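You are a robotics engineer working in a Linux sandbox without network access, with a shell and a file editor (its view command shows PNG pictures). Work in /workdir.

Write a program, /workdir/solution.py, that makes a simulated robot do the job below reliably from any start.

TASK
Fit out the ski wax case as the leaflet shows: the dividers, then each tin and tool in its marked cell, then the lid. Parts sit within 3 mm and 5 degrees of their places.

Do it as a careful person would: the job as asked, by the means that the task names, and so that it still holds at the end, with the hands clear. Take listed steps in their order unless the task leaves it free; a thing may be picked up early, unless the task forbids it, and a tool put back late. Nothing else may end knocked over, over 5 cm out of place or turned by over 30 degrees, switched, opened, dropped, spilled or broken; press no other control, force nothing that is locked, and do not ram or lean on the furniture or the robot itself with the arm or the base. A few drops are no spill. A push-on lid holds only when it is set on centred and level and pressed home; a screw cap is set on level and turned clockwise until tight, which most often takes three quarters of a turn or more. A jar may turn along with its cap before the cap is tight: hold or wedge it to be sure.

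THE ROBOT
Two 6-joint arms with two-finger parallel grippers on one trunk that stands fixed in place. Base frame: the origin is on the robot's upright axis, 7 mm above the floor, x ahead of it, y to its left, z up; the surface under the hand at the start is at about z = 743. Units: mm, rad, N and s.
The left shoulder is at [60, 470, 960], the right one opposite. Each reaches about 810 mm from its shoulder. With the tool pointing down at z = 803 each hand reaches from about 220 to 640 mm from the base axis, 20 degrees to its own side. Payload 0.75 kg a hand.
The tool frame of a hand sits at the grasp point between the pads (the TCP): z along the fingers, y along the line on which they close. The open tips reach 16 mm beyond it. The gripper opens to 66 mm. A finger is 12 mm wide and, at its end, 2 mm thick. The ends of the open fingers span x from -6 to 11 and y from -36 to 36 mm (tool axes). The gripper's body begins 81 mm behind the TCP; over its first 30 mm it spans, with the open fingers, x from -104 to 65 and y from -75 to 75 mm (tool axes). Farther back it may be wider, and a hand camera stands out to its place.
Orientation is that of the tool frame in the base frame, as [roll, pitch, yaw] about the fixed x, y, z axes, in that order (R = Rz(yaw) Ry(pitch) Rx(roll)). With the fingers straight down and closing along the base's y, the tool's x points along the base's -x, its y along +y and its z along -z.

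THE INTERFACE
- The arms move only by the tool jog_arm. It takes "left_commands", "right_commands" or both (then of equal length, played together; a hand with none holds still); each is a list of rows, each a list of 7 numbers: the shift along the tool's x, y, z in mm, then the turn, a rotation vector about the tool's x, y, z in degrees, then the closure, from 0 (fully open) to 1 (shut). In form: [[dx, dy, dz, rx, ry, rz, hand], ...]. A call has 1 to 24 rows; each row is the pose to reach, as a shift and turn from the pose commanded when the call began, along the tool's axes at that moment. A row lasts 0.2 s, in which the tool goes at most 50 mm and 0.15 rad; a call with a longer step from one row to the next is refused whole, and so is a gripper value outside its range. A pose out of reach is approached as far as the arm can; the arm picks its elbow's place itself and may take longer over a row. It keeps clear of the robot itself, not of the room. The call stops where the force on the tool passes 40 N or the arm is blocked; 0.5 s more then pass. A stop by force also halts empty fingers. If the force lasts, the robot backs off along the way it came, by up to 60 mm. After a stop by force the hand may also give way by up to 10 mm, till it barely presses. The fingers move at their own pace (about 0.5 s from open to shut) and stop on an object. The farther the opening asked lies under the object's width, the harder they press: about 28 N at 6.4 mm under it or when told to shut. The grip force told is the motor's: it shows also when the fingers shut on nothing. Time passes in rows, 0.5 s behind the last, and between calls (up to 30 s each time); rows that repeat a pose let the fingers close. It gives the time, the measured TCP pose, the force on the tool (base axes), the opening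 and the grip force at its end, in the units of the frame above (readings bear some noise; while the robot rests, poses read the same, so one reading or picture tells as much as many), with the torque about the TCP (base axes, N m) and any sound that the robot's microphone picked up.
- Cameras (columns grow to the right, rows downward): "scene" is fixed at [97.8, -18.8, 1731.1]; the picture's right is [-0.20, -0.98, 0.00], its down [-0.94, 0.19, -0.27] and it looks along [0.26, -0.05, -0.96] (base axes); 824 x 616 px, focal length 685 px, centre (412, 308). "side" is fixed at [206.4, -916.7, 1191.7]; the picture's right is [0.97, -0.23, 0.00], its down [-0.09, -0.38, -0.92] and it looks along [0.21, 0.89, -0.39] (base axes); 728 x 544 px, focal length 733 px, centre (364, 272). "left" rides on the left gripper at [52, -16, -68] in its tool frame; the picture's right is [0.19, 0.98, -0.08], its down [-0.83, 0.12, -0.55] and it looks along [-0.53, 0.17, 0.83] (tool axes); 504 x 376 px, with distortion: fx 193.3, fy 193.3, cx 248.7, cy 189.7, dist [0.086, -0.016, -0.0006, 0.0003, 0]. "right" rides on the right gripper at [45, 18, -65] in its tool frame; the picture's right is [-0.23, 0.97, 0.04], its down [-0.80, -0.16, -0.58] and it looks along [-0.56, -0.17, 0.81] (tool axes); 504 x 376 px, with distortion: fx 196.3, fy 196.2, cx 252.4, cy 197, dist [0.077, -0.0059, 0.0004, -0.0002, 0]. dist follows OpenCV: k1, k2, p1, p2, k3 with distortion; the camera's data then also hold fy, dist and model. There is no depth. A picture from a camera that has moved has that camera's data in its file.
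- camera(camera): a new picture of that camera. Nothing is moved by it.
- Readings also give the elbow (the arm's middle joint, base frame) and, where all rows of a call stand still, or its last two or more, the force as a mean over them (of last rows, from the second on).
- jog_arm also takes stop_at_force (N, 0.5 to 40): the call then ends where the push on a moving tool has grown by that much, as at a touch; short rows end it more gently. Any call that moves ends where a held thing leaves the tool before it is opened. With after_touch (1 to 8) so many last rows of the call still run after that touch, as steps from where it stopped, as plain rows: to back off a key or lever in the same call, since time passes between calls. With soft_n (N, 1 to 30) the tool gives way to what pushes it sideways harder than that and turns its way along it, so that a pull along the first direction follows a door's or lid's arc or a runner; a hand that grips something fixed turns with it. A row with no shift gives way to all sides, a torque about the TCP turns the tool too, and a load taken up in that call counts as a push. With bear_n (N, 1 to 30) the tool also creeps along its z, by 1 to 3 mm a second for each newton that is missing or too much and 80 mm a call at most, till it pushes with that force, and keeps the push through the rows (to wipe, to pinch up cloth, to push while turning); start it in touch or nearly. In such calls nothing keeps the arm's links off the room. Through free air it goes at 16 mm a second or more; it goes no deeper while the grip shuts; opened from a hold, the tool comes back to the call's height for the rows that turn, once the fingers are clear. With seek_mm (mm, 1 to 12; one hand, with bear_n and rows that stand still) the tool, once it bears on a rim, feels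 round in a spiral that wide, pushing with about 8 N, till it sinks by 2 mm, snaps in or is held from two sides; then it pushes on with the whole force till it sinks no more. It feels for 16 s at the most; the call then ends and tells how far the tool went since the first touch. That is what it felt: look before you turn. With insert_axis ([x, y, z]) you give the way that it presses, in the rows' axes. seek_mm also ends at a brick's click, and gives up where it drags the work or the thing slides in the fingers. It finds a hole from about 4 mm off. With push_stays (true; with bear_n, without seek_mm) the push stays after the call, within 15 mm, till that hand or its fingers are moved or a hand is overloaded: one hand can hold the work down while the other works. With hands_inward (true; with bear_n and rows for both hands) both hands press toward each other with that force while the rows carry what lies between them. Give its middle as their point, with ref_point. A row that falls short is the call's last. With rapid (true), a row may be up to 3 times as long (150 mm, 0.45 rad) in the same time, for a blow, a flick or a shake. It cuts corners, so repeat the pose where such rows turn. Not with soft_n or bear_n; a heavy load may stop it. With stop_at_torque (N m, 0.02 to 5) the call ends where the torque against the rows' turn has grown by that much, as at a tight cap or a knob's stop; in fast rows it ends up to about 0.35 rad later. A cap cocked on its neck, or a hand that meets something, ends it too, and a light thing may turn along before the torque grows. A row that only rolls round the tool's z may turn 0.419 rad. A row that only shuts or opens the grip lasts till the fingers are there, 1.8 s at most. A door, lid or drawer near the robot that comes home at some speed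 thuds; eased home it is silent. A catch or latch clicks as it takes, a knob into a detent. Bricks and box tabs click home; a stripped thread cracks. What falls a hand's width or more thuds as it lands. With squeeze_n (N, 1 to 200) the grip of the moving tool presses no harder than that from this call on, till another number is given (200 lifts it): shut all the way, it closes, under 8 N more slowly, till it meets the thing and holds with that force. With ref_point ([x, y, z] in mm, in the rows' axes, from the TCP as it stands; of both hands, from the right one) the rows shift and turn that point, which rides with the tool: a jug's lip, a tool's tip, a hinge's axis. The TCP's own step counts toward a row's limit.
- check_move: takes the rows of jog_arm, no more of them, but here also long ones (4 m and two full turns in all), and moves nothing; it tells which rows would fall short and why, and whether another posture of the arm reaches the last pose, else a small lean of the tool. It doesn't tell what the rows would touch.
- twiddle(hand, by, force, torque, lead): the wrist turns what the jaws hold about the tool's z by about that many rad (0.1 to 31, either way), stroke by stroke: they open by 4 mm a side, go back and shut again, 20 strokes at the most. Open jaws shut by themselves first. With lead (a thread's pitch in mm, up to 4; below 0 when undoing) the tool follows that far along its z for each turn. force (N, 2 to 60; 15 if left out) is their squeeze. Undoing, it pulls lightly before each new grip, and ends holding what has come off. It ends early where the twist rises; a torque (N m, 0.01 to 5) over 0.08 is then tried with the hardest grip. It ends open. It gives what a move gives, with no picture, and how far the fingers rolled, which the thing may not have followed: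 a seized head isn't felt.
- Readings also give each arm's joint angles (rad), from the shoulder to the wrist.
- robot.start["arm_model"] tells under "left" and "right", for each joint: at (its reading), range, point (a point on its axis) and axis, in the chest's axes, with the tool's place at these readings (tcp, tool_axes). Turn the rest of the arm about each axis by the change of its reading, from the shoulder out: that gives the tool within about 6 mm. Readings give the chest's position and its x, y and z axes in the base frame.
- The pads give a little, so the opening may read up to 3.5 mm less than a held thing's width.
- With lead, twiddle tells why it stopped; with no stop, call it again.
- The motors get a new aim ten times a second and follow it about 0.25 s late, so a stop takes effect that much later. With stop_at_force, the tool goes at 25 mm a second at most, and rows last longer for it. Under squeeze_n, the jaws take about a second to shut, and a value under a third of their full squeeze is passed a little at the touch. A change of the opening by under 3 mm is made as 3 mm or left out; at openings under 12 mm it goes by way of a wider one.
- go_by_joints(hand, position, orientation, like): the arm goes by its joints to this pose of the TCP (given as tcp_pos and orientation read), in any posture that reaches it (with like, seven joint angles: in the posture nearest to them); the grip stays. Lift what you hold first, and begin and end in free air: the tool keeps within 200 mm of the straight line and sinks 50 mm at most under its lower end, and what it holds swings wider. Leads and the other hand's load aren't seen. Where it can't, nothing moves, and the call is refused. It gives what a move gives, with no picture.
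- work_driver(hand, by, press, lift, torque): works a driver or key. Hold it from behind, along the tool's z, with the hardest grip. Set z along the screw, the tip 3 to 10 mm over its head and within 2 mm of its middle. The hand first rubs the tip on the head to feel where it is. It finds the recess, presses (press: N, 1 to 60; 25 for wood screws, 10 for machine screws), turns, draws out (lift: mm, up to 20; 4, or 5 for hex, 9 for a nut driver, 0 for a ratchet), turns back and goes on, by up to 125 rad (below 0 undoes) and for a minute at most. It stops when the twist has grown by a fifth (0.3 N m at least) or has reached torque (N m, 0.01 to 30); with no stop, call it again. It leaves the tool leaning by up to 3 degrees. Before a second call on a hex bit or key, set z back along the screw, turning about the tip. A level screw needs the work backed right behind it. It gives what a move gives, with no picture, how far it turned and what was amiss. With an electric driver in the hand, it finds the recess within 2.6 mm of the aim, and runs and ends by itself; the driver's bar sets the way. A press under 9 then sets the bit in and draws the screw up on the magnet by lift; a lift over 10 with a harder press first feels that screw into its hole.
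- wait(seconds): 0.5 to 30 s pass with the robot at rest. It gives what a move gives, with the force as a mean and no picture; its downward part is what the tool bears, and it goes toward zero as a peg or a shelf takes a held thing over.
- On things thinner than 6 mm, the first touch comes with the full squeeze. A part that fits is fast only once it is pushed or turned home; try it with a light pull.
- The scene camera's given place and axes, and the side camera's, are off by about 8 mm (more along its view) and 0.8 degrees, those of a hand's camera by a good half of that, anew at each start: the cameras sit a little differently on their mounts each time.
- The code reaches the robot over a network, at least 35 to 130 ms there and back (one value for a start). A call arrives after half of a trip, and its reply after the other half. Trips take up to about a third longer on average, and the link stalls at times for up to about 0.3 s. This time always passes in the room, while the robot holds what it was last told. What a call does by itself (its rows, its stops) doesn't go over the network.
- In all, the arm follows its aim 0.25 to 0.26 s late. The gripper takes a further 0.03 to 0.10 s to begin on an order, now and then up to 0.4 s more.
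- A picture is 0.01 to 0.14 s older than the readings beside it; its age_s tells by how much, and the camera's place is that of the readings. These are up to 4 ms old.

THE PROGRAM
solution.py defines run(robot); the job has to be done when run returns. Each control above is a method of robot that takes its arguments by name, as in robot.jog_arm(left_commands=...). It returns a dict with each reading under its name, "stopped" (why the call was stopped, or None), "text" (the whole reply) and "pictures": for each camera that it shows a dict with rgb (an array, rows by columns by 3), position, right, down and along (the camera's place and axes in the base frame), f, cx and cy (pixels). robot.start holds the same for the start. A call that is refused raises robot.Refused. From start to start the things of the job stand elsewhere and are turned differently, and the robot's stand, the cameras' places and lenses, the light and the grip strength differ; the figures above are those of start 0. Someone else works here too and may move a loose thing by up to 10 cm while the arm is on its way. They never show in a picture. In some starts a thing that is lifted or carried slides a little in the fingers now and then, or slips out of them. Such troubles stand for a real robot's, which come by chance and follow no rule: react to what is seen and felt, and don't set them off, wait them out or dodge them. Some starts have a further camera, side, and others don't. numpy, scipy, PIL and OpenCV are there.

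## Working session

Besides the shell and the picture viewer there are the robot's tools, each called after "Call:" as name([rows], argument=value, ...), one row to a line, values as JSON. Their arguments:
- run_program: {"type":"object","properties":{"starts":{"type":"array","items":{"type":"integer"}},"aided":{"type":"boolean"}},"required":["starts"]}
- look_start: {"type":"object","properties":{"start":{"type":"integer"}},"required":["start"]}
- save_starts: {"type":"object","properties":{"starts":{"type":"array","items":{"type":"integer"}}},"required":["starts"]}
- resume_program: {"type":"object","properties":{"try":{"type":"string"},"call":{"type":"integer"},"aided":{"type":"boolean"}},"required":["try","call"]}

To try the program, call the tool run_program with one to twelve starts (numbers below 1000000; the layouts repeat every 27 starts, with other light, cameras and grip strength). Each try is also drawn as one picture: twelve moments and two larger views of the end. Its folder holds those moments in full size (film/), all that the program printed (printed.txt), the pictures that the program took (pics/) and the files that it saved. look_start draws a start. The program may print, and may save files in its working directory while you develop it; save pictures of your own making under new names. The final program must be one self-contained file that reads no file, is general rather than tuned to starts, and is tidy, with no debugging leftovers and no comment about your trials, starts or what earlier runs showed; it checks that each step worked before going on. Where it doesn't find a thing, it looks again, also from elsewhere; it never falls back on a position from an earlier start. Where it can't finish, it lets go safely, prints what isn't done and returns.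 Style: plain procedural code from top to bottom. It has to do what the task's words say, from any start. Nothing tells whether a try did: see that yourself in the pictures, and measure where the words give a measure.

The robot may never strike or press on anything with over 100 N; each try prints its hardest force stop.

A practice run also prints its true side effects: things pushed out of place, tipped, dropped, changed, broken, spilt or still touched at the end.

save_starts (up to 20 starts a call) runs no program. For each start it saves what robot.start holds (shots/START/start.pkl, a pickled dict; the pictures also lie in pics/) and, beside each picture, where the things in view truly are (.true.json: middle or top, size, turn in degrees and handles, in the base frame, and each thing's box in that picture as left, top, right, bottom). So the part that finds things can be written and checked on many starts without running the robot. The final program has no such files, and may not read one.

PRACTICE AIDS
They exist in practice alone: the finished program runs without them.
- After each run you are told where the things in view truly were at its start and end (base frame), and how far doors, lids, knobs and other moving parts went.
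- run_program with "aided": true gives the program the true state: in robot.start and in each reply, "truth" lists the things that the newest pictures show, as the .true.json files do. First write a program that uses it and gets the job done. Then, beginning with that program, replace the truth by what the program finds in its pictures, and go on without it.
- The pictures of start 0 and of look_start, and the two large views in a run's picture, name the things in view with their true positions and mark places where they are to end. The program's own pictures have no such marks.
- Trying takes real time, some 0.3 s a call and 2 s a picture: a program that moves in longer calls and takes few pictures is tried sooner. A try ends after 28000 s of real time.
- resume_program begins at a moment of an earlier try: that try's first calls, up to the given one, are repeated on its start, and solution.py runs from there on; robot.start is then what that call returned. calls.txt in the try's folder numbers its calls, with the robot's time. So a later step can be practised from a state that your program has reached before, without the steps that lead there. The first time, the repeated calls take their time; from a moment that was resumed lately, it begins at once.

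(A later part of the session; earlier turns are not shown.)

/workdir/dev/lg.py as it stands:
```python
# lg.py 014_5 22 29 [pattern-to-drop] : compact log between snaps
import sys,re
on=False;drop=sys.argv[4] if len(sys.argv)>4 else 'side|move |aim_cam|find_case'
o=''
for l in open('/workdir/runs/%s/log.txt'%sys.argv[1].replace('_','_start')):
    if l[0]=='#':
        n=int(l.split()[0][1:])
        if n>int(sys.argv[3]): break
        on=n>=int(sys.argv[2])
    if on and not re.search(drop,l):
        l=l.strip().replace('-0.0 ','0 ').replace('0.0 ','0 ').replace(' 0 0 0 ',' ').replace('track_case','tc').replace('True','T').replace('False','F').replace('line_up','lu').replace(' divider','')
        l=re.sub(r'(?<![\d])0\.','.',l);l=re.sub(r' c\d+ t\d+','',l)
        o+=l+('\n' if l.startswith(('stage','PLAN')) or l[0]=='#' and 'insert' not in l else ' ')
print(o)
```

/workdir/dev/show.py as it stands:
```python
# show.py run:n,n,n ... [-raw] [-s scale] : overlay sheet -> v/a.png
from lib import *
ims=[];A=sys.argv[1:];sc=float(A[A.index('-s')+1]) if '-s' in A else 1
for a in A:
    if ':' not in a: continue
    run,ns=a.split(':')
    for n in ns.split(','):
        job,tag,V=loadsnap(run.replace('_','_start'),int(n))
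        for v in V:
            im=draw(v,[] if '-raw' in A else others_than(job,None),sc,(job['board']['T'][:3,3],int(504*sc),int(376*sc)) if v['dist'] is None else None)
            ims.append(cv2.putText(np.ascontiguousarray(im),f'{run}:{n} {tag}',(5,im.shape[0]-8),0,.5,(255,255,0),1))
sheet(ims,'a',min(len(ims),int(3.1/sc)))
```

Call:
run_program(starts=[11,12,15,16,18,19,20,22,23,24,4,25], aided=true)

```text
start 11: the program ran to its end; ended at 1054 s after 659 calls; force stops 0; side effects: none; picture: runs/016_start11/film.png
truly, at the start (base frame, mm): long divider middle [307.0, 216.0, 778.0], turned 89.0 degrees; short divider middle [387.0, 217.0, 778.0], turned 96.0 degrees; long divider middle [350.0, 215.0, 778.0], turned 89.0 degrees; short divider middle [436.0, 213.0, 778.0], turned 89.0 degrees; white wax tin middle [493.0, 265.0, 791.0], turned 54.0 degrees; green wax tin middle [483.0, 212.0, 791.0], turned 116.0 degrees; blue wax tin middle [548.0, 203.0, 791.0], turned -154.0 degrees; purple wax tin middle [519.0, 129.0, 791.0], turned -126.0 degrees; red wax tin middle [605.0, 279.0, 783.0], turned 149.0 degrees; yellow wax tin middle [474.0, 157.0, 791.0], turned 140.0 degrees; waxing cork middle [527.0, 38.0, 789.0], turned -91.0 degrees; black ski brush middle [525.0, -67.0, 789.0], turned -91.0 degrees; orange cleaner flask middle [284.0, -277.0, 792.0], turned 149.0 degrees; wax case lid middle [442.0, -267.0, 807.0], turned -1.0 degrees; ski wax case middle [383.0, -11.0, 781.0], turned -91.0 degrees; green project board middle [416.0, -11.0, 766.0], turned -91.0 degrees
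truly, at the end (base frame, mm): long divider middle [359.0, -9.0, 783.0], turned -91.0 degrees; short divider middle [381.0, 31.0, 783.0], turned 179.0 degrees; long divider middle [402.0, -10.0, 783.0], turned -90.0 degrees; short divider middle [380.0, -12.0, 783.0], turned 180.0 degrees; white wax tin middle [424.0, 54.0, 797.0], turned 85.0 degrees; green wax tin middle [379.0, 52.0, 797.0], turned 156.0 degrees; blue wax tin middle [336.0, 53.0, 797.0], turned -131.0 degrees; purple wax tin middle [424.0, 11.0, 797.0], turned -155.0 degrees; red wax tin middle [379.0, 10.0, 797.0], turned -170.0 degrees; yellow wax tin middle [337.0, 9.0, 797.0], turned 4.0 degrees; waxing cork middle [424.0, -52.0, 795.0], turned -90.0 degrees; black ski brush middle [337.0, -53.0, 795.0], turned -90.0 degrees; orange cleaner flask middle [379.0, -54.0, 797.0], turned 88.0 degrees; wax case lid middle [380.0, -10.0, 813.0], turned 89.0 degrees
The case is fitted out and closed.

start 12: the program ran to its end; ended at 1042 s after 619 calls; force stops 0; side effects: none; picture: runs/016_start12/film.png
truly, at the start (base frame, mm): long divider middle [291.0, 226.0, 761.0], turned 92.0 degrees; short divider middle [365.0, 229.0, 761.0], turned 89.0 degrees; long divider middle [322.0, 212.0, 761.0], turned 93.0 degrees; short divider middle [426.0, 232.0, 761.0], turned 92.0 degrees; white wax tin middle [477.0, 270.0, 775.0], turned 151.0 degrees; green wax tin middle [593.0, 259.0, 767.0], turned -67.0 degrees; blue wax tin middle [541.0, 162.0, 775.0], turned -91.0 degrees; purple wax tin middle [523.0, 222.0, 775.0], turned 178.0 degrees; red wax tin middle [460.0, 221.0, 775.0], turned 138.0 degrees; yellow wax tin middle [522.0, 293.0, 775.0], turned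 47.0 degrees; waxing cork middle [532.0, 57.0, 773.0], turned -88.0 degrees; black ski brush middle [536.0, -53.0, 773.0], turned -88.0 degrees; orange cleaner flask middle [352.0, -301.0, 775.0], turned -75.0 degrees; wax case lid middle [479.0, -229.0, 792.0], turned 92.0 degrees; ski wax case middle [385.0, -4.0, 764.0], turned -88.0 degrees; green project board middle [420.0, -3.0, 748.0], turned -88.0 degrees
truly, at the end (base frame, mm): long divider middle [409.0, -7.0, 767.0], turned -88.0 degrees; short divider middle [385.0, 34.0, 767.0], turned -177.0 degrees; long divider middle [364.0, -9.0, 767.0], turned -87.0 degrees; short divider middle [387.0, -12.0, 767.0], turned -178.0 degrees; white wax tin middle [428.0, 58.0, 781.0], turned 43.0 degrees; green wax tin middle [382.0, 56.0, 781.0], turned -100.0 degrees; blue wax tin middle [339.0, 55.0, 781.0], turned -80.0 degrees; purple wax tin middle [429.0, 13.0, 781.0], turned 132.0 degrees; red wax tin middle [385.0, 12.0, 781.0], turned 34.0 degrees; yellow wax tin middle [341.0, 10.0, 781.0], turned -75.0 degrees; waxing cork middle [433.0, -50.0, 779.0], turned -88.0 degrees; black ski brush middle [344.0, -54.0, 779.0], turned -88.0 degrees; orange cleaner flask middle [387.0, -54.0, 781.0], turned -88.0 degrees; wax case lid middle [387.0, -9.0, 798.0], turned 93.0 degrees
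The case is fitted out and closed.

start 15: the program ran to its end; ended at 1211 s after 644 calls; force stops 0; side effects: none; picture: runs/016_start15/film.png
truly, at the start (base frame, mm): long divider middle [366.0, 261.0, 777.0], turned 83.0 degrees; short divider middle [469.0, 244.0, 777.0], turned 86.0 degrees; long divider middle [410.0, 255.0, 777.0], turned 83.0 degrees; short divider middle [499.0, 244.0, 777.0], turned -97.0 degrees; white wax tin middle [552.0, 285.0, 791.0], turned 114.0 degrees; green wax tin middle [592.0, 245.0, 791.0], turned 18.0 degrees; blue wax tin middle [597.0, 150.0, 791.0], turned 146.0 degrees; purple wax tin middle [537.0, 192.0, 791.0], turned -33.0 degrees; red wax tin middle [615.0, 294.0, 791.0], turned 179.0 degrees; yellow wax tin middle [669.0, 250.0, 783.0], turned -101.0 degrees; waxing cork middle [574.0, 54.0, 789.0], turned -97.0 degrees; black ski brush middle [560.0, -54.0, 789.0], turned -97.0 degrees; orange cleaner flask middle [276.0, -192.0, 791.0], turned -84.0 degrees; wax case lid middle [453.0, -274.0, 808.0], turned 49.0 degrees; ski wax case middle [420.0, 19.0, 780.0], turned -97.0 degrees; green project board middle [454.0, 14.0, 765.0], turned -97.0 degrees
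truly, at the end (base frame, mm): long divider middle [444.0, 15.0, 783.0], turned -97.0 degrees; short divider middle [427.0, 60.0, 783.0], turned 173.0 degrees; long divider middle [400.0, 21.0, 783.0], turned -97.0 degrees; short divider middle [422.0, 15.0, 783.0], turned -7.0 degrees; white wax tin middle [473.0, 78.0, 797.0], turned 100.0 degrees; green wax tin middle [430.0, 81.0, 797.0], turned -31.0 degrees; blue wax tin middle [385.0, 88.0, 797.0], turned 117.0 degrees; purple wax tin middle [468.0, 34.0, 797.0], turned -90.0 degrees; red wax tin middle [424.0, 38.0, 797.0], turned -153.0 degrees; yellow wax tin middle [669.0, 250.0, 783.0], turned -101.0 degrees; waxing cork middle [574.0, 54.0, 789.0], turned -97.0 degrees; black ski brush middle [560.0, -54.0, 789.0], turned -97.0 degrees; orange cleaner flask middle [276.0, -193.0, 791.0], turned -84.0 degrees; wax case lid middle [453.0, -274.0, 808.0], turned 49.0 degrees
Not in place: yellow tin, cork, brush, flask, lid.

start 16: the program ran to its end; ended at 1290 s after 752 calls; force stops 0; side effects: none; picture: runs/016_start16/film.png
truly, at the start (base frame, mm): long divider middle [339.0, 246.0, 776.0], turned 103.0 degrees; short divider middle [413.0, 276.0, 776.0], turned 96.0 degrees; long divider middle [379.0, 256.0, 776.0], turned 103.0 degrees; short divider middle [460.0, 275.0, 776.0], turned 103.0 degrees; white wax tin middle [608.0, 376.0, 781.0], turned 44.0 degrees; green wax tin middle [482.0, 340.0, 789.0], turned -80.0 degrees; blue wax tin middle [513.0, 283.0, 789.0], turned -63.0 degrees; purple wax tin middle [581.0, 248.0, 789.0], turned 50.0 degrees; red wax tin middle [520.0, 224.0, 789.0], turned -137.0 degrees; yellow wax tin middle [541.0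, 349.0, 789.0], turned -65.0 degrees; waxing cork middle [588.0, 133.0, 787.0], turned -77.0 degrees; black ski brush middle [611.0, 34.0, 787.0], turned -77.0 degrees; orange cleaner flask middle [460.0, -245.0, 789.0], turned -167.0 degrees; wax case lid middle [586.0, -147.0, 804.0], turned -161.0 degrees; ski wax case middle [464.0, 52.0, 778.0], turned -77.0 degrees; green project board middle [496.0, 60.0, 764.0], turned -77.0 degrees
truly, at the end (base frame, mm): long divider middle [488.0, 51.0, 781.0], turned -78.0 degrees; short divider middle [468.0, 44.0, 781.0], turned -168.0 degrees; long divider middle [447.0, 42.0, 781.0], turned -78.0 degrees; short divider middle [459.0, 85.0, 781.0], turned -168.0 degrees; white wax tin middle [495.0, 114.0, 794.0], turned 45.0 degrees; green wax tin middle [454.0, 104.0, 794.0], turned -63.0 degrees; blue wax tin middle [415.0, 95.0, 794.0], turned -29.0 degrees; purple wax tin middle [505.0, 73.0, 794.0], turned 17.0 degrees; red wax tin middle [465.0, 64.0, 794.0], turned 178.0 degrees; yellow wax tin middle [425.0, 55.0, 794.0], turned -171.0 degrees; waxing cork middle [519.0, 15.0, 792.0], turned -77.0 degrees; black ski brush middle [437.0, -2.0, 792.0], turned 103.0 degrees; orange cleaner flask middle [478.0, 7.0, 795.0], turned 102.0 degrees; wax case lid middle [468.0, 46.0, 810.0], turned -77.0 degrees
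The case is fitted out and closed.

start 18: the program ran to its end; ended at 1135 s after 676 calls; force stops 0; side effects: none; picture: runs/016_start18/film.png
truly, at the start (base frame, mm): long divider middle [306.0, 161.0, 765.0], turned 95.0 degrees; short divider middle [392.0, 169.0, 765.0], turned 95.0 degrees; long divider middle [349.0, 165.0, 765.0], turned 95.0 degrees; short divider middle [435.0, 173.0, 765.0], turned 95.0 degrees; white wax tin middle [480.0, 237.0, 779.0], turned -171.0 degrees; green wax tin middle [667.0, 204.0, 771.0], turned 13.0 degrees; blue wax tin middle [553.0, 112.0, 779.0], turned 115.0 degrees; purple wax tin middle [542.0, 226.0, 779.0], turned 164.0 degrees; red wax tin middle [475.0, 159.0, 779.0], turned -16.0 degrees; yellow wax tin middle [499.0, 95.0, 779.0], turned -130.0 degrees; waxing cork middle [546.0, 9.0, 777.0], turned -85.0 degrees; black ski brush middle [555.0, -96.0, 777.0], turned -85.0 degrees; orange cleaner flask middle [314.0, -224.0, 779.0], turned 144.0 degrees; wax case lid middle [493.0, -281.0, 795.0], turned -64.0 degrees; ski wax case middle [407.0, -56.0, 768.0], turned -85.0 degrees; green project board middle [441.0, -53.0, 753.0], turned -85.0 degrees
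truly, at the end (base frame, mm): long divider middle [428.0, -52.0, 771.0], turned -85.0 degrees; short divider middle [403.0, -13.0, 771.0], turned -175.0 degrees; long divider middle [385.0, -55.0, 771.0], turned -85.0 degrees; short divider middle [407.0, -56.0, 771.0], turned -175.0 degrees; white wax tin middle [444.0, 12.0, 784.0], turned -159.0 degrees; green wax tin middle [401.0, 7.0, 784.0], turned 72.0 degrees; blue wax tin middle [358.0, 5.0, 784.0], turned 100.0 degrees; purple wax tin middle [448.0, -30.0, 784.0], turned 153.0 degrees; red wax tin middle [405.0, -34.0, 784.0], turned -17.0 degrees; yellow wax tin middle [362.0, -39.0, 784.0], turned -129.0 degrees; waxing cork middle [452.0, -93.0, 782.0], turned -85.0 degrees; black ski brush middle [367.0, -100.0, 782.0], turned 95.0 degrees; orange cleaner flask middle [410.0, -96.0, 785.0], turned 95.0 degrees; wax case lid middle [406.0, -55.0, 801.0], turned -85.0 degrees
The case is fitted out and closed.

start 19: the program ran to its end; ended at 1007 s after 642 calls; force stops 0; side effects: none; picture: runs/016_start19/film.png
truly, at the start (base frame, mm): long divider middle [274.0, 218.0, 777.0], turned 93.0 degrees; short divider middle [361.0, 223.0, 777.0], turned 93.0 degrees; long divider middle [317.0, 221.0, 777.0], turned 93.0 degrees; short divider middle [405.0, 225.0, 777.0], turned 93.0 degrees; white wax tin middle [453.0, 205.0, 791.0], turned -170.0 degrees; green wax tin middle [632.0, 255.0, 783.0], turned -126.0 degrees; blue wax tin middle [442.0, 158.0, 791.0], turned -5.0 degrees; purple wax tin middle [522.0, 227.0, 791.0], turned -134.0 degrees; red wax tin middle [462.0, 256.0, 791.0], turned 56.0 degrees; yellow wax tin middle [514.0, 145.0, 791.0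], turned 123.0 degrees; waxing cork middle [512.0, 55.0, 789.0], turned -87.0 degrees; black ski brush middle [517.0, -52.0, 789.0], turned -87.0 degrees; orange cleaner flask middle [285.0, -218.0, 792.0], turned -99.0 degrees; wax case lid middle [427.0, -272.0, 808.0], turned -176.0 degrees; ski wax case middle [368.0, -6.0, 780.0], turned -87.0 degrees; green project board middle [402.0, -4.0, 765.0], turned -87.0 degrees
truly, at the end (base frame, mm): long divider middle [346.0, -6.0, 783.0], turned -87.0 degrees; short divider middle [368.0, -8.0, 783.0], turned -178.0 degrees; long divider middle [390.0, -4.0, 783.0], turned -87.0 degrees; short divider middle [366.0, 36.0, 783.0], turned -177.0 degrees; white wax tin middle [409.0, 61.0, 797.0], turned -140.0 degrees; green wax tin middle [366.0, 58.0, 797.0], turned -21.0 degrees; blue wax tin middle [319.0, 56.0, 797.0], turned 20.0 degrees; purple wax tin middle [412.0, 17.0, 797.0], turned -163.0 degrees; red wax tin middle [367.0, 14.0, 797.0], turned -44.0 degrees; yellow wax tin middle [324.0, 12.0, 797.0], turned -87.0 degrees; waxing cork middle [415.0, -46.0, 795.0], turned -88.0 degrees; black ski brush middle [327.0, -49.0, 795.0], turned 93.0 degrees; orange cleaner flask middle [369.0, -49.0, 797.0], turned -88.0 degrees; wax case lid middle [368.0, -5.0, 814.0], turned -87.0 degrees
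The case is fitted out and closed.

start 20: the program ran to its end; ended at 1191 s after 739 calls; force stops 0; side effects: none; picture: runs/016_start20/film.png
truly, at the start (base frame, mm): long divider middle [301.0, 51.0, 764.0], turned 85.0 degrees; short divider middle [390.0, 44.0, 764.0], turned 85.0 degrees; long divider middle [323.0, 39.0, 764.0], turned 82.0 degrees; short divider middle [434.0, 40.0, 764.0], turned -73.0 degrees; white wax tin middle [466.0, 101.0, 777.0], turned 103.0 degrees; green wax tin middle [490.0, 41.0, 777.0], turned -27.0 degrees; blue wax tin middle [547.0, 11.0, 777.0], turned 147.0 degrees; purple wax tin middle [599.0, 44.0, 770.0], turned -102.0 degrees; red wax tin middle [512.0, -60.0, 777.0], turned -127.0 degrees; yellow wax tin middle [542.0, 86.0, 777.0], turned -53.0 degrees; waxing cork middle [518.0, -147.0, 775.0], turned -95.0 degrees; black ski brush middle [508.0, -256.0, 775.0], turned -95.0 degrees; orange cleaner flask middle [289.0, -384.0, 778.0], turned -158.0 degrees; wax case lid middle [425.0, -497.0, 794.0], turned 128.0 degrees; ski wax case middle [365.0, -188.0, 767.0], turned -95.0 degrees; green project board middle [399.0, -191.0, 751.0], turned -95.0 degrees
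truly, at the end (base frame, mm): long divider middle [381.0, -190.0, 769.0], turned -93.0 degrees; short divider middle [360.0, -147.0, 769.0], turned -3.0 degrees; long divider middle [335.0, -188.0, 769.0], turned -93.0 degrees; short divider middle [358.0, -192.0, 769.0], turned 177.0 degrees; white wax tin middle [405.0, -125.0, 783.0], turned 124.0 degrees; green wax tin middle [359.0, -124.0, 783.0], turned -72.0 degrees; blue wax tin middle [317.0, -121.0, 783.0], turned 26.0 degrees; purple wax tin middle [404.0, -171.0, 783.0], turned -147.0 degrees; red wax tin middle [358.0, -171.0, 783.0], turned -91.0 degrees; yellow wax tin middle [315.0, -168.0, 783.0], turned -23.0 degrees; waxing cork middle [401.0, -235.0, 781.0], turned -93.0 degrees; black ski brush middle [311.0, -232.0, 781.0], turned -93.0 degrees; orange cleaner flask middle [354.0, -234.0, 784.0], turned 87.0 degrees; wax case lid middle [358.0, -189.0, 800.0], turned 87.0 degrees
The case is fitted out and closed.

start 22: the program ran to its end; ended at 2132 s after 1168 calls; force stops 0; side effects: none; picture: runs/016_start22/film.png
truly, at the start (base frame, mm): long divider middle [267.0, 163.0, 769.0], turned 88.0 degrees; short divider middle [351.0, 161.0, 769.0], turned -114.0 degrees; long divider middle [309.0, 162.0, 769.0], turned 88.0 degrees; short divider middle [394.0, 160.0, 769.0], turned 88.0 degrees; white wax tin middle [512.0, 68.0, 782.0], turned -135.0 degrees; green wax tin middle [449.0, 208.0, 782.0], turned -103.0 degrees; blue wax tin middle [515.0, 221.0, 782.0], turned -92.0 degrees; purple wax tin middle [577.0, 189.0, 775.0], turned -140.0 degrees; red wax tin middle [439.0, 142.0, 782.0], turned -135.0 degrees; yellow wax tin middle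 [412.0, 70.0, 782.0], turned 174.0 degrees; waxing cork middle [483.0, -13.0, 781.0], turned -92.0 degrees; black ski brush middle [480.0, -116.0, 781.0], turned -92.0 degrees; orange cleaner flask middle [267.0, -243.0, 783.0], turned 165.0 degrees; wax case lid middle [433.0, -340.0, 798.0], turned 64.0 degrees; ski wax case middle [341.0, -60.0, 772.0], turned -92.0 degrees; green project board middle [374.0, -61.0, 757.0], turned -92.0 degrees
truly, at the end (base frame, mm): short divider middle [336.0, -28.0, 775.0], turned 0.0 degrees; long divider middle [358.0, -68.0, 775.0], turned -90.0 degrees; short divider middle [336.0, -71.0, 775.0], turned 0.0 degrees; white wax tin middle [379.0, -5.0, 788.0], turned -135.0 degrees; green wax tin middle [338.0, -9.0, 788.0], turned -151.0 degrees; blue wax tin middle [292.0, -6.0, 788.0], turned -134.0 degrees; purple wax tin middle [378.0, -49.0, 788.0], turned -171.0 degrees; red wax tin middle [336.0, -48.0, 788.0], turned -162.0 degrees; yellow wax tin middle [293.0, -48.0, 788.0], turned 162.0 degrees; waxing cork middle [380.0, -111.0, 786.0], turned 90.0 degrees; black ski brush middle [294.0, -110.0, 786.0], turned -91.0 degrees; orange cleaner flask middle [335.0, -111.0, 789.0], turned 90.0 degrees; wax case lid middle [337.0, -68.0, 804.0], turned 90.0 degrees
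The case is fitted out and closed.

start 23: the program ran to its end; ended at 1063 s after 633 calls; force stops 0; side effects: none; picture: runs/016_start23/film.png
truly, at the start (base frame, mm): long divider middle [251.0, 270.0, 775.0], turned 103.0 degrees; short divider middle [318.0, 289.0, 775.0], turned 103.0 degrees; long divider middle [290.0, 290.0, 775.0], turned 103.0 degrees; short divider middle [361.0, 301.0, 775.0], turned 104.0 degrees; white wax tin middle [388.0, 377.0, 788.0], turned -109.0 degrees; green wax tin middle [452.0, 374.0, 788.0], turned -104.0 degrees; blue wax tin middle [576.0, 377.0, 780.0], turned -126.0 degrees; purple wax tin middle [465.0, 270.0, 788.0], turned 8.0 degrees; red wax tin middle [483.0, 315.0, 788.0], turned 179.0 degrees; yellow wax tin middle [420.0, 221.0, 788.0], turned 60.0 degrees; waxing cork middle [503.0, 154.0, 786.0], turned -77.0 degrees; black ski brush middle [526.0, 53.0, 786.0], turned -77.0 degrees; orange cleaner flask middle [312.0, -111.0, 788.0], turned -60.0 degrees; wax case lid middle [507.0, -147.0, 804.0], turned -173.0 degrees; ski wax case middle [377.0, 73.0, 777.0], turned -77.0 degrees; green project board middle [409.0, 80.0, 763.0], turned -77.0 degrees
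truly, at the end (base frame, mm): long divider middle [357.0, 68.0, 780.0], turned -77.0 degrees; short divider middle [378.0, 70.0, 780.0], turned -167.0 degrees; long divider middle [398.0, 77.0, 780.0], turned -77.0 degrees; short divider middle [369.0, 111.0, 780.0], turned -167.0 degrees; white wax tin middle [406.0, 142.0, 793.0], turned -155.0 degrees; green wax tin middle [363.0, 132.0, 793.0], turned -87.0 degrees; blue wax tin middle [324.0, 122.0, 793.0], turned -35.0 degrees; purple wax tin middle [415.0, 99.0, 793.0], turned 36.0 degrees; red wax tin middle [374.0, 91.0, 793.0], turned 105.0 degrees; yellow wax tin middle [333.0, 81.0, 793.0], turned -17.0 degrees; waxing cork middle [427.0, 41.0, 791.0], turned -77.0 degrees; black ski brush middle [345.0, 23.0, 791.0], turned 103.0 degrees; orange cleaner flask middle [387.0, 31.0, 794.0], turned 104.0 degrees; wax case lid middle [379.0, 72.0, 809.0], turned -77.0 degrees
The case is fitted out and closed.

start 24: the program ran to its end; ended at 1052 s after 638 calls; force stops 0; side effects: none; picture: runs/016_start24/film.png
truly, at the start (base frame, mm): long divider middle [281.0, 117.0, 774.0], turned 80.0 degrees; short divider middle [368.0, 102.0, 774.0], turned -100.0 degrees; long divider middle [324.0, 109.0, 774.0], turned 80.0 degrees; short divider middle [411.0, 94.0, 774.0], turned 80.0 degrees; white wax tin middle [539.0, 119.0, 788.0], turned -123.0 degrees; green wax tin middle [468.0, 55.0, 788.0], turned 86.0 degrees; blue wax tin middle [647.0, 120.0, 780.0], turned 116.0 degrees; purple wax tin middle [459.0, 126.0, 788.0], turned -156.0 degrees; red wax tin middle [509.0, 10.0, 788.0], turned 123.0 degrees; yellow wax tin middle [459.0, 4.0, 788.0], turned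 -159.0 degrees; waxing cork middle [477.0, -97.0, 786.0], turned -100.0 degrees; black ski brush middle [458.0, -204.0, 786.0], turned -100.0 degrees; orange cleaner flask middle [220.0, -264.0, 788.0], turned 76.0 degrees; wax case lid middle [346.0, -362.0, 804.0], turned 101.0 degrees; ski wax case middle [322.0, -125.0, 777.0], turned -100.0 degrees; green project board middle [356.0, -131.0, 762.0], turned -100.0 degrees
truly, at the end (base frame, mm): long divider middle [342.0, -128.0, 780.0], turned -100.0 degrees; short divider middle [320.0, -127.0, 780.0], turned 170.0 degrees; long divider middle [299.0, -120.0, 780.0], turned -100.0 degrees; short divider middle [328.0, -83.0, 780.0], turned -10.0 degrees; white wax tin middle [375.0, -68.0, 794.0], turned -138.0 degrees; green wax tin middle [332.0, -61.0, 794.0], turned 115.0 degrees; blue wax tin middle [288.0, -54.0, 794.0], turned 112.0 degrees; purple wax tin middle [369.0, -113.0, 794.0], turned -125.0 degrees; red wax tin middle [323.0, -107.0, 794.0], turned 128.0 degrees; yellow wax tin middle [281.0, -97.0, 794.0], turned 168.0 degrees; waxing cork middle [357.0, -176.0, 792.0], turned -100.0 degrees; black ski brush middle [270.0, -161.0, 792.0], turned -100.0 degrees; orange cleaner flask middle [313.0, -168.0, 794.0], turned 80.0 degrees; wax case lid middle [321.0, -124.0, 810.0], turned 80.0 degrees
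The case is fitted out and closed.

start 4: the program ran to its end; ended at 335 s after 175 calls; force stops 0; side effects: wax long0 is still touched; picture: runs/016_start4/film.png
truly, at the start (base frame, mm): long divider middle [281.0, 78.0, 761.0], turned 83.0 degrees; short divider middle [354.0, 69.0, 761.0], turned 80.0 degrees; long divider middle [311.0, 77.0, 761.0], turned 80.0 degrees; short divider middle [398.0, 61.0, 761.0], turned 80.0 degrees; white wax tin middle [505.0, 41.0, 774.0], turned -99.0 degrees; green wax tin middle [514.0, 88.0, 774.0], turned 167.0 degrees; blue wax tin middle [585.0, 46.0, 767.0], turned -1.0 degrees; purple wax tin middle [446.0, -31.0, 774.0], turned 112.0 degrees; red wax tin middle [495.0, -18.0, 774.0], turned -81.0 degrees; yellow wax tin middle [448.0, 34.0, 774.0], turned 108.0 degrees; waxing cork middle [463.0, -131.0, 772.0], turned -100.0 degrees; black ski brush middle [444.0, -237.0, 772.0], turned -100.0 degrees; orange cleaner flask middle [213.0, -390.0, 775.0], turned -103.0 degrees; wax case lid middle [331.0, -395.0, 791.0], turned 92.0 degrees; ski wax case middle [308.0, -158.0, 764.0], turned -100.0 degrees; green project board middle [342.0, -164.0, 748.0], turned -100.0 degrees
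truly, at the end (base frame, mm): long divider middle [318.0, -518.0, 1090.0], turned -24.0 degrees; short divider middle [354.0, 69.0, 761.0], turned 80.0 degrees; long divider middle [311.0, 77.0, 761.0], turned 80.0 degrees; short divider middle [398.0, 61.0, 761.0], turned 80.0 degrees; white wax tin middle [506.0, 41.0, 774.0], turned -99.0 degrees; green wax tin middle [514.0, 88.0, 774.0], turned 167.0 degrees; blue wax tin middle [585.0, 46.0, 767.0], turned -1.0 degrees; purple wax tin middle [446.0, -31.0, 774.0], turned 112.0 degrees; red wax tin middle [495.0, -17.0, 774.0], turned -81.0 degrees; yellow wax tin middle [448.0, 34.0, 774.0], turned 108.0 degrees; waxing cork middle [463.0, -130.0, 772.0], turned -100.0 degrees; black ski brush middle [444.0, -237.0, 772.0], turned -100.0 degrees; orange cleaner flask middle [213.0, -389.0, 775.0], turned -103.0 degrees; wax case lid middle [331.0, -395.0, 791.0], turned 92.0 degrees
Not in place: long divider, long divider, short divider, short divider, white tin, green tin, blue tin, purple tin, red tin, yellow tin, cork, brush, flask, lid.

start 25: the program ran to its end; ended at 1410 s after 885 calls; force stops 0; side effects: none; picture: runs/016_start25/film.png
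truly, at the start (base frame, mm): long divider middle [381.0, 119.0, 773.0], turned 96.0 degrees; short divider middle [464.0, 128.0, 773.0], turned 96.0 degrees; long divider middle [432.0, 109.0, 773.0], turned 103.0 degrees; short divider middle [505.0, 132.0, 773.0], turned 96.0 degrees; white wax tin middle [652.0, 222.0, 778.0], turned -54.0 degrees; green wax tin middle [597.0, 91.0, 786.0], turned -162.0 degrees; blue wax tin middle [551.0, 126.0, 786.0], turned -36.0 degrees; purple wax tin middle [546.0, 60.0, 786.0], turned 44.0 degrees; red wax tin middle [620.0, 134.0, 786.0], turned -104.0 degrees; yellow wax tin middle [563.0, 199.0, 786.0], turned -120.0 degrees; waxing cork middle [615.0, -23.0, 784.0], turned -84.0 degrees; black ski brush middle [627.0, -124.0, 784.0], turned -84.0 degrees; orange cleaner flask middle [371.0, -301.0, 783.0], turned 117.0 degrees; wax case lid middle [556.0, -310.0, 801.0], turned -169.0 degrees; ski wax case middle [483.0, -89.0, 775.0], turned -84.0 degrees; green project board middle [515.0, -85.0, 761.0], turned -84.0 degrees
truly, at the end (base frame, mm): long divider middle [506.0, -84.0, 778.0], turned -84.0 degrees; short divider middle [486.0, -89.0, 778.0], turned 6.0 degrees; long divider middle [465.0, -88.0, 778.0], turned -84.0 degrees; short divider middle [481.0, -48.0, 778.0], turned 6.0 degrees; white wax tin middle [521.0, -23.0, 791.0], turned -85.0 degrees; green wax tin middle [479.0, -28.0, 791.0], turned 173.0 degrees; blue wax tin middle [438.0, -31.0, 791.0], turned -19.0 degrees; purple wax tin middle [524.0, -64.0, 791.0], turned 11.0 degrees; red wax tin middle [483.0, -69.0, 791.0], turned -135.0 degrees; yellow wax tin middle [442.0, -72.0, 791.0], turned -164.0 degrees; waxing cork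 middle [532.0, -123.0, 789.0], turned -84.0 degrees; black ski brush middle [449.0, -132.0, 789.0], turned -83.0 degrees; orange cleaner flask middle [489.0, -127.0, 792.0], turned 96.0 degrees; wax case lid middle [486.0, -86.0, 807.0], turned -84.0 degrees
The case is fitted out and closed.
```

```bash
cd /workdir/dev && python sm.py 016; python score.py 016
```

```text
4: cal19/0.82 lon lon~{0,-3,-6°}{0,-1,-6°}~{-0,1,-5°}~{0,-1,-7°}~{-0,0,-4°}~~~{3,-10,-7°}~{1,-2,-6°}~{0,-1,-5°}~<GIVEUP> NOPLAN NOPLAN NOPLAN | 335s 7min
11: cal20/0.50 lon lon lon sho<stuck>{-2,-0,24°} sho whi gre{-2,4,2°}{-1,1,-5°} blu<STOPPED><LOST> blu?#62 blu pur red yel cor bru fla lid{-1,6,-0°} | 1053s 17min
12: cal20/0.65 lon lon lon sho sho{-0,-1,6°} whi gre blu pur red yel cor bru fla lid | 1042s 17min
15: cal19/0.64 lon lon lon~~ sho sho whi gre{3,-4,-2°} blu{-6,6,-1°}!UNSEATED#68 blu{1,-3,-1°} pur!UNSEATED#84 pur!UNSEATED#87 red NOPLAN MISSING#110 NOPLAN NOPLAN | 1210s 20min
16: cal20/0.54 lon lon lon~~~~~~ sho{0,4,-1°}~ sho<stuck>{-0,3,-10°} whi gre blu pur red yel cor bru*(10) bru{1,-5,3°} fla lid~ | 1289s 22min
18: cal20/0.53 lon lon lon sho sho whi?#40 whi gre!UNSEATED#57 gre!UNSEATED#60 blu pur red yel cor bru fla lid | 1135s 19min
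19: cal20/0.71 lon lon lon sho~ sho whi gre blu{-1,3,0°} pur red yel cor bru fla lid | 1007s 17min
20: cal20/0.75 lon lon~ sho sho whi gre{-3,3,-0°}!UNSEATED#57 gre blu!UNSEATED#68 blu!UNSEATED#71 red yel* yel pur* pur cor bru{1,6,1°} fla lid | 1191s 20min
22: cal20/0.71 lon lon~~ lon sho~~~ sho~~~~~<GIVEUP> sho~~~~~<GIVEUP> sho* sho sho~{0,0,-5°}~~ whi gre<STOPPED><LOST> gre gre blu gre gre{0,-4,-2°}{-1,4,3°}{-2,1,-4°}{2,5,12°}{1,-5,-1°} pur<STOPPED><LOST> pur?#117 MISSING#118 red yel pur*(9)?#145 pur*(14) pur*(10) pur cor bru fla lid~ | 2132s 35min
23: cal19/0.56 lon lon lon sho sho whi gre blu pur red yel cor bru?#96 bru fla lid | 1062s 17min
24: cal20/0.74 lon lon lon sho sho~ whi gre blu pur red yel cor bru{-0,3,0°} fla lid | 1051s 17min
25: cal20/0.84 lon lon* lon lon*<stuck>{-1,2,-14°} lon sho* sho sho* sho{1,2,8°} whi gre blu red yel* yel pur*(11) pur bru*(13) bru cor*(20){-5,4,15°} cor fla lid | 1409s 24min
4 case: #014 insert lon [2 3 0] #015 insert lon [0 3 0] #017 insert lon [ 1  5 -1] #018 insert lon [2 2 0] #019 insert lon [1 4 0] #021 insert lon [1 3 0] | moved: 
     
11 case: #024 insert sho [-1  2  0] #038 insert sho [ 1 -2  0] #056 insert gre [-2  1  0] | moved: white #024:4/0° green #024:3/0° blue w#024:4/0° purple#024:4/0° yellow#024:3/0° waxing#024:3/0° black #024:4/0° 
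     lon0.6 lon0.8 sho0.7 sho1.0 whi2.4 gre3.1 blu3.1 pur2.1 red2.4 yel1.9 cor1.1 bru1.8 fla2.4 lid1.4
12 case: #026 insert sho [ 1 -2  0] #035 insert sho [ 0 -2  1] | moved: 
     lon0.7 lon0.4 sho0.3 sho1.0 whi0.6 gre1.6 blu1.3 pur1.8 red1.2 yel1.0 cor1.1 bru1.2 fla2.7 lid1.0
15 case: #031 insert sho [-1  2  0] #067 insert blu [ 3 -3  0] | moved: 
     lon0.4 lon0.4 sho0.5 sho0.4 whi2.2 gre0.7 blu0.9 pur2.3 red0.8
16 case: #020 insert lon [ 2 -3 -1] #021 insert lon [ 3 -3  0] #043 insert sho [-2  1  0] | moved: yellow#054:30/0° 
     lon0.7 lon0.8 sho1.3 sho0.9 whi1.6 gre1.6 blu0.8 pur0.7 red0.8 yel1.5 cor1.9 bru1.8 fla2.2 lid0.0
18 case: #056 insert gre [-1  2  0] | moved: white #040:44/0° 
     lon1.0 lon0.5 sho1.0 sho1.1 whi0.6 gre0.8 blu1.1 pur1.7 red1.5 yel0.7 cor0.9 bru0.9 fla1.1 lid1.0
19 case: | moved: 
     lon0.2 lon0.2 sho0.2 sho0.2 whi1.0 gre1.3 blu1.9 pur1.4 red0.0 yel0.9 cor1.0 bru2.2 fla1.3 lid0.0
20 case: #054 insert gre [-3 -1  1] #055 insert gre [-2  0  1] | moved: 
     lon0.7 lon0.7 sho0.3 sho0.2 whi2.5 gre2.5 blu1.6 red1.7 yel1.0 pur1.0 cor1.2 bru0.6 fla1.7 lid0.0
22 case: #020 insert lon [-1  2  0] #042 insert sho [ 0 -3  0] #045 insert sho [ 1 -3  0] #051 insert sho [ 1 -2  0] #054 insert sho [ 1 -3  0] #070 insert sho [ 2 -1  0] #109 insert gre [-5  2  2] #110 insert gre [-3  0  1] | moved: 
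     lon0.2 lon0.8 sho0.5 sho0.2 whi2.4 blu2.1 gre2.6 red1.7 yel1.8 pur0.7 cor1.8 bru0.5 fla1.2 lid1.0
23 case: | moved: black #096:50/0° 
     lon0.9 lon0.6 sho0.7 sho1.0 whi1.8 gre1.8 blu0.9 pur0.3 red1.2 yel0.7 cor1.6 bru2.1 fla0.5 lid1.0
24 case: | moved: 
     lon0.3 lon0.7 sho0.5 sho0.5 whi1.5 gre0.7 blu0.5 pur1.2 red2.3 yel0.5 cor0.9 bru1.2 fla0.7 lid0.0
25 case: #027 insert lon [1 2 0] #055 insert sho [2 1 0] | moved: 
     lon0.7 lon0.3 sho1.2 sho0.4 whi0.8 gre1.6 blu0.3 red1.5 yel0.8 pur1.6 bru0.2 cor0.2 fla1.4 lid0.0
```

```bash
cd /workdir/dev && python lg.py 016_4 1 30; python show.py 016_4:9,11,14,17
```

```text
#1 survey (.54 .52 .60 .52 .80 .57 .83 .82 .73 .88 .56 .53 .70 .75)
PLAN (long right 1.02 1 14.93 7.50 .00 [18.7 0 4.3])
refine long .73 .98 .97 [-1.2 -1.4 .7] .63 refine long .85 .86 .99 [-.7 -.5 -.5] -.61 #2 pick long T
#3 survey (.69 .65 .58 .52 .76 .64 .82 .82 .73 .87 .64 .63 .79 .75)
PLAN (long right 1.67 1 14.93 7.50 .00 [-12.8 0 4.3])
refine long .76 .99 .93 [.2 .1 -.7] -.43 refine long .83 .86 .99 [0 0 .2] -.30 #4 pick long T
refine long .71 .96 .54 [.1 .1 .0] -1.03 #5 last look T
gripped 4.00 4.93 [-1.3 -.6 -1.6 0 0 -.0] tc T .90 [-.2 0 .0] held (.67 .60) [.6 .4 -.5 .1 -.6 .3] 4.00 #6 insert long stage 75 0 57.46 [-1.2 1.6 57.0 .3 -.3 -.4] [2.8 5.5 -.8]
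tc T .83 [0 .2 .2] held (.70 .65) [-.1 -.1 0 0 -.2 -.0] 4.00 #7 insert long stage 36.66 0 36.43 [1.3 -.6 36.0 -.1 -.3 -.3] [-.5 -.2 1.2]
lu [-1.1 1.2 27.6 .2 0 -.0] lu [-.7 .4 27.3 .1 .3 -.2] lu [-.3 -.1 27.8 .1 .1 .0] tc T .75 [.1 0 -.0] held (.74 .74) [.4 0 .1 -.1 -3.9 .2] 4.00 #8 insert long stage 19.16 0 26.80 [-.1 -.4 21.0 .3 -3.8 .1] [1.5 2.4 3.5]
lu [-1.2 .9 28.3 .2 .2 -.0] lu [-.5 .4 27.9 .2 .1 .0] tc T .82 [0 -.4 .1] held (.71 .71) [-.2 -.4 2.1 0 -1.4 .2] 4.00 #9 insert long stage 19.16 .50 19.67 [.3 .2 17.7 .1 -1.3 -.3] [.3 2.1 3.1]
tc T .68 [.5 .1 .0] held (.54 .55) [-.1 -.3 3.0 0 -2.9 .3] 4.00 #10 insert long stage 7.67 0 10.77 [.1 -.8 6.3 0 -2.9 -.3] [-2.2 -1.3 6.7]
tc T .62 [-.3 .3 -.1] held (.59 .62) [.4 0 -3.1 0 -6.5 .1] 4.00 #11 insert long stage -3 0 19.75 [.3 -.6 10.1 .2 -6.3 -.2] [-5.2 -6.2 20.4]
tc T .60 [.1 .3 -.1] held (.58 .64) [.1 0 -1.0 -.1 -5.8 .0] 4.00 #12 insert long stage 7.75 .50 19.23 [.5 .2 10.4 0 -5.8 .3] [.6 .6 4.3]
tc T .61 [-.1 .6 .1] held (.55 .63) [0 -.2 .7 -.1 -5.1 -.1] 4.00 #13 insert long stage 7.23 1.00 17.07 [.7 -.4 9.5 .2 -5.0 -.1] [-2.1 -4.3 7.3]
tc T .54 [-3.9 .9 -.2] tc F .73 [-2.9 .7 -.1] held (.56 .64) [.2 0 -1.0 0 -6.9 -.1] 4.00 #14 insert long stage 5.07 1.50 21.00 [2.8 .9 10.8 .4 -6.7 .2] [-6.5 -9.2 12.3]
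tc T .57 [-3.3 .1 -.3] tc F .75 [-2.7 -.3 -.0] held (.66 .67) [-.1 0 .2 .1 -4.3 -.1] 4.00 #15 insert long stage 14.50 2.00 21.92 [3.4 .6 14.9 .1 -4.6 .1] [-3.2 -3.9 2.0]
tc T .56 [-2.4 .1 -.2] held (.69 .67) [0 .2 .5 -.1 -1.2 .1] 4.00 #16 insert long stage 15.42 2.50 17.10 [3.1 .6 15.2 .1 -1.2 .2] [-2.1 -3.7 2.7]
tc T .49 [-3.2 .6 -.3] tc F .71 [-2.5 .1 .1] held (.51 .43) [-.4 -.1 .7 -.1 -1.6 .4] 4.00 #17 insert long stage 5.10 0 9.83 [.1 .1 7.8 .1 -1.4 -.3] [-2.6 -6.0 12.8]
tc T .41 [-6.4 2.2 -.5] tc F .76 [-5.7 1.6 -.1] held (.66 .60) [-.4 -.3 .6 -.1 -1.7 .3] 4.00 #18 insert long stage -3.00 .50 6.85 [2.2 0 6.0 .5 -.5 -.4] [-7.3 -10.7 21.6]
tc T .46 [-4.3 .7 -.4] tc F .75 [-3.3 .6 -.3] held (.35 .59) [3.3 -.2 -10.1 .1 -7.3 -.2] 4.00 #19 insert long stage -17.00 1.00 16.92 [-.9 1.8 9.1 1.0 -5.1 .9] [-7.1 -8.8 20.1]
tc T .40 [-2.5 .7 -.3] tc F .77 [-1.3 .1 .0] held (.50 .57) [.8 .3 -1.8 0 -5.5 -.1] 3.60 #20 insert long stage 4.92 1.50 18.58 [-1.3 1.2 10.4 .2 -5.4 .3] [-3.4 -4.4 3.8]
tc T .37 [-4.9 1.5 -.6] tc F .74 [-3.6 .4 -.2] held (.54 .68) [.3 .1 -.7 .2 -4.9 -.2] 3.60 #21 insert long stage 6.58 2.00 22.48 [1.6 1.5 16.0 .4 -4.2 .3] [-6.3 -8.6 21.7]
GIVEUP 2.50 [.8 .6 2.3 2.3 .8 .1] #22 survey (.69 .67 .57 .52 .82 .63 .82 .79 .75 .89 .64 .67 .77 .75)
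PLAN None
#23 survey (.69 .66 .56 .51 .82 .61 .82 .79 .77 .88 .62 .68 .77 .74)
PLAN None
#24 survey (.69 .66 .57 .52 .79 .64 .81 .79 .76 .89 .62 .64 .78 .75)
PLAN None
#25 survey (.69 .66 .58 .51 .81 .61 .81 .79 .75 .89 .62 .66 .77 .74)
#26 survey (.69 .67 .57 .51 .81 .63 .81 .78 .76 .88 .60 .64 .79 .74)
held (.62 .57) [.1 .1 .1 .1 0 -.1] 3.60 #27 down long
#28 survey (.69 .67 .55 .52 .81 .64 .81 .80 .76 .88 .63 .64 .79 .75)
held (.66 .58) [.3 .2 -.1 0 .6 -.0] 3.60 #29 down long
#30 survey (.69 .66 .57 .52 .79 .64 .82 .79 .76 .89 .64 .68 .77 .75)
held (.69 .64) [-.1 -.1 -.1] 3.60 
```

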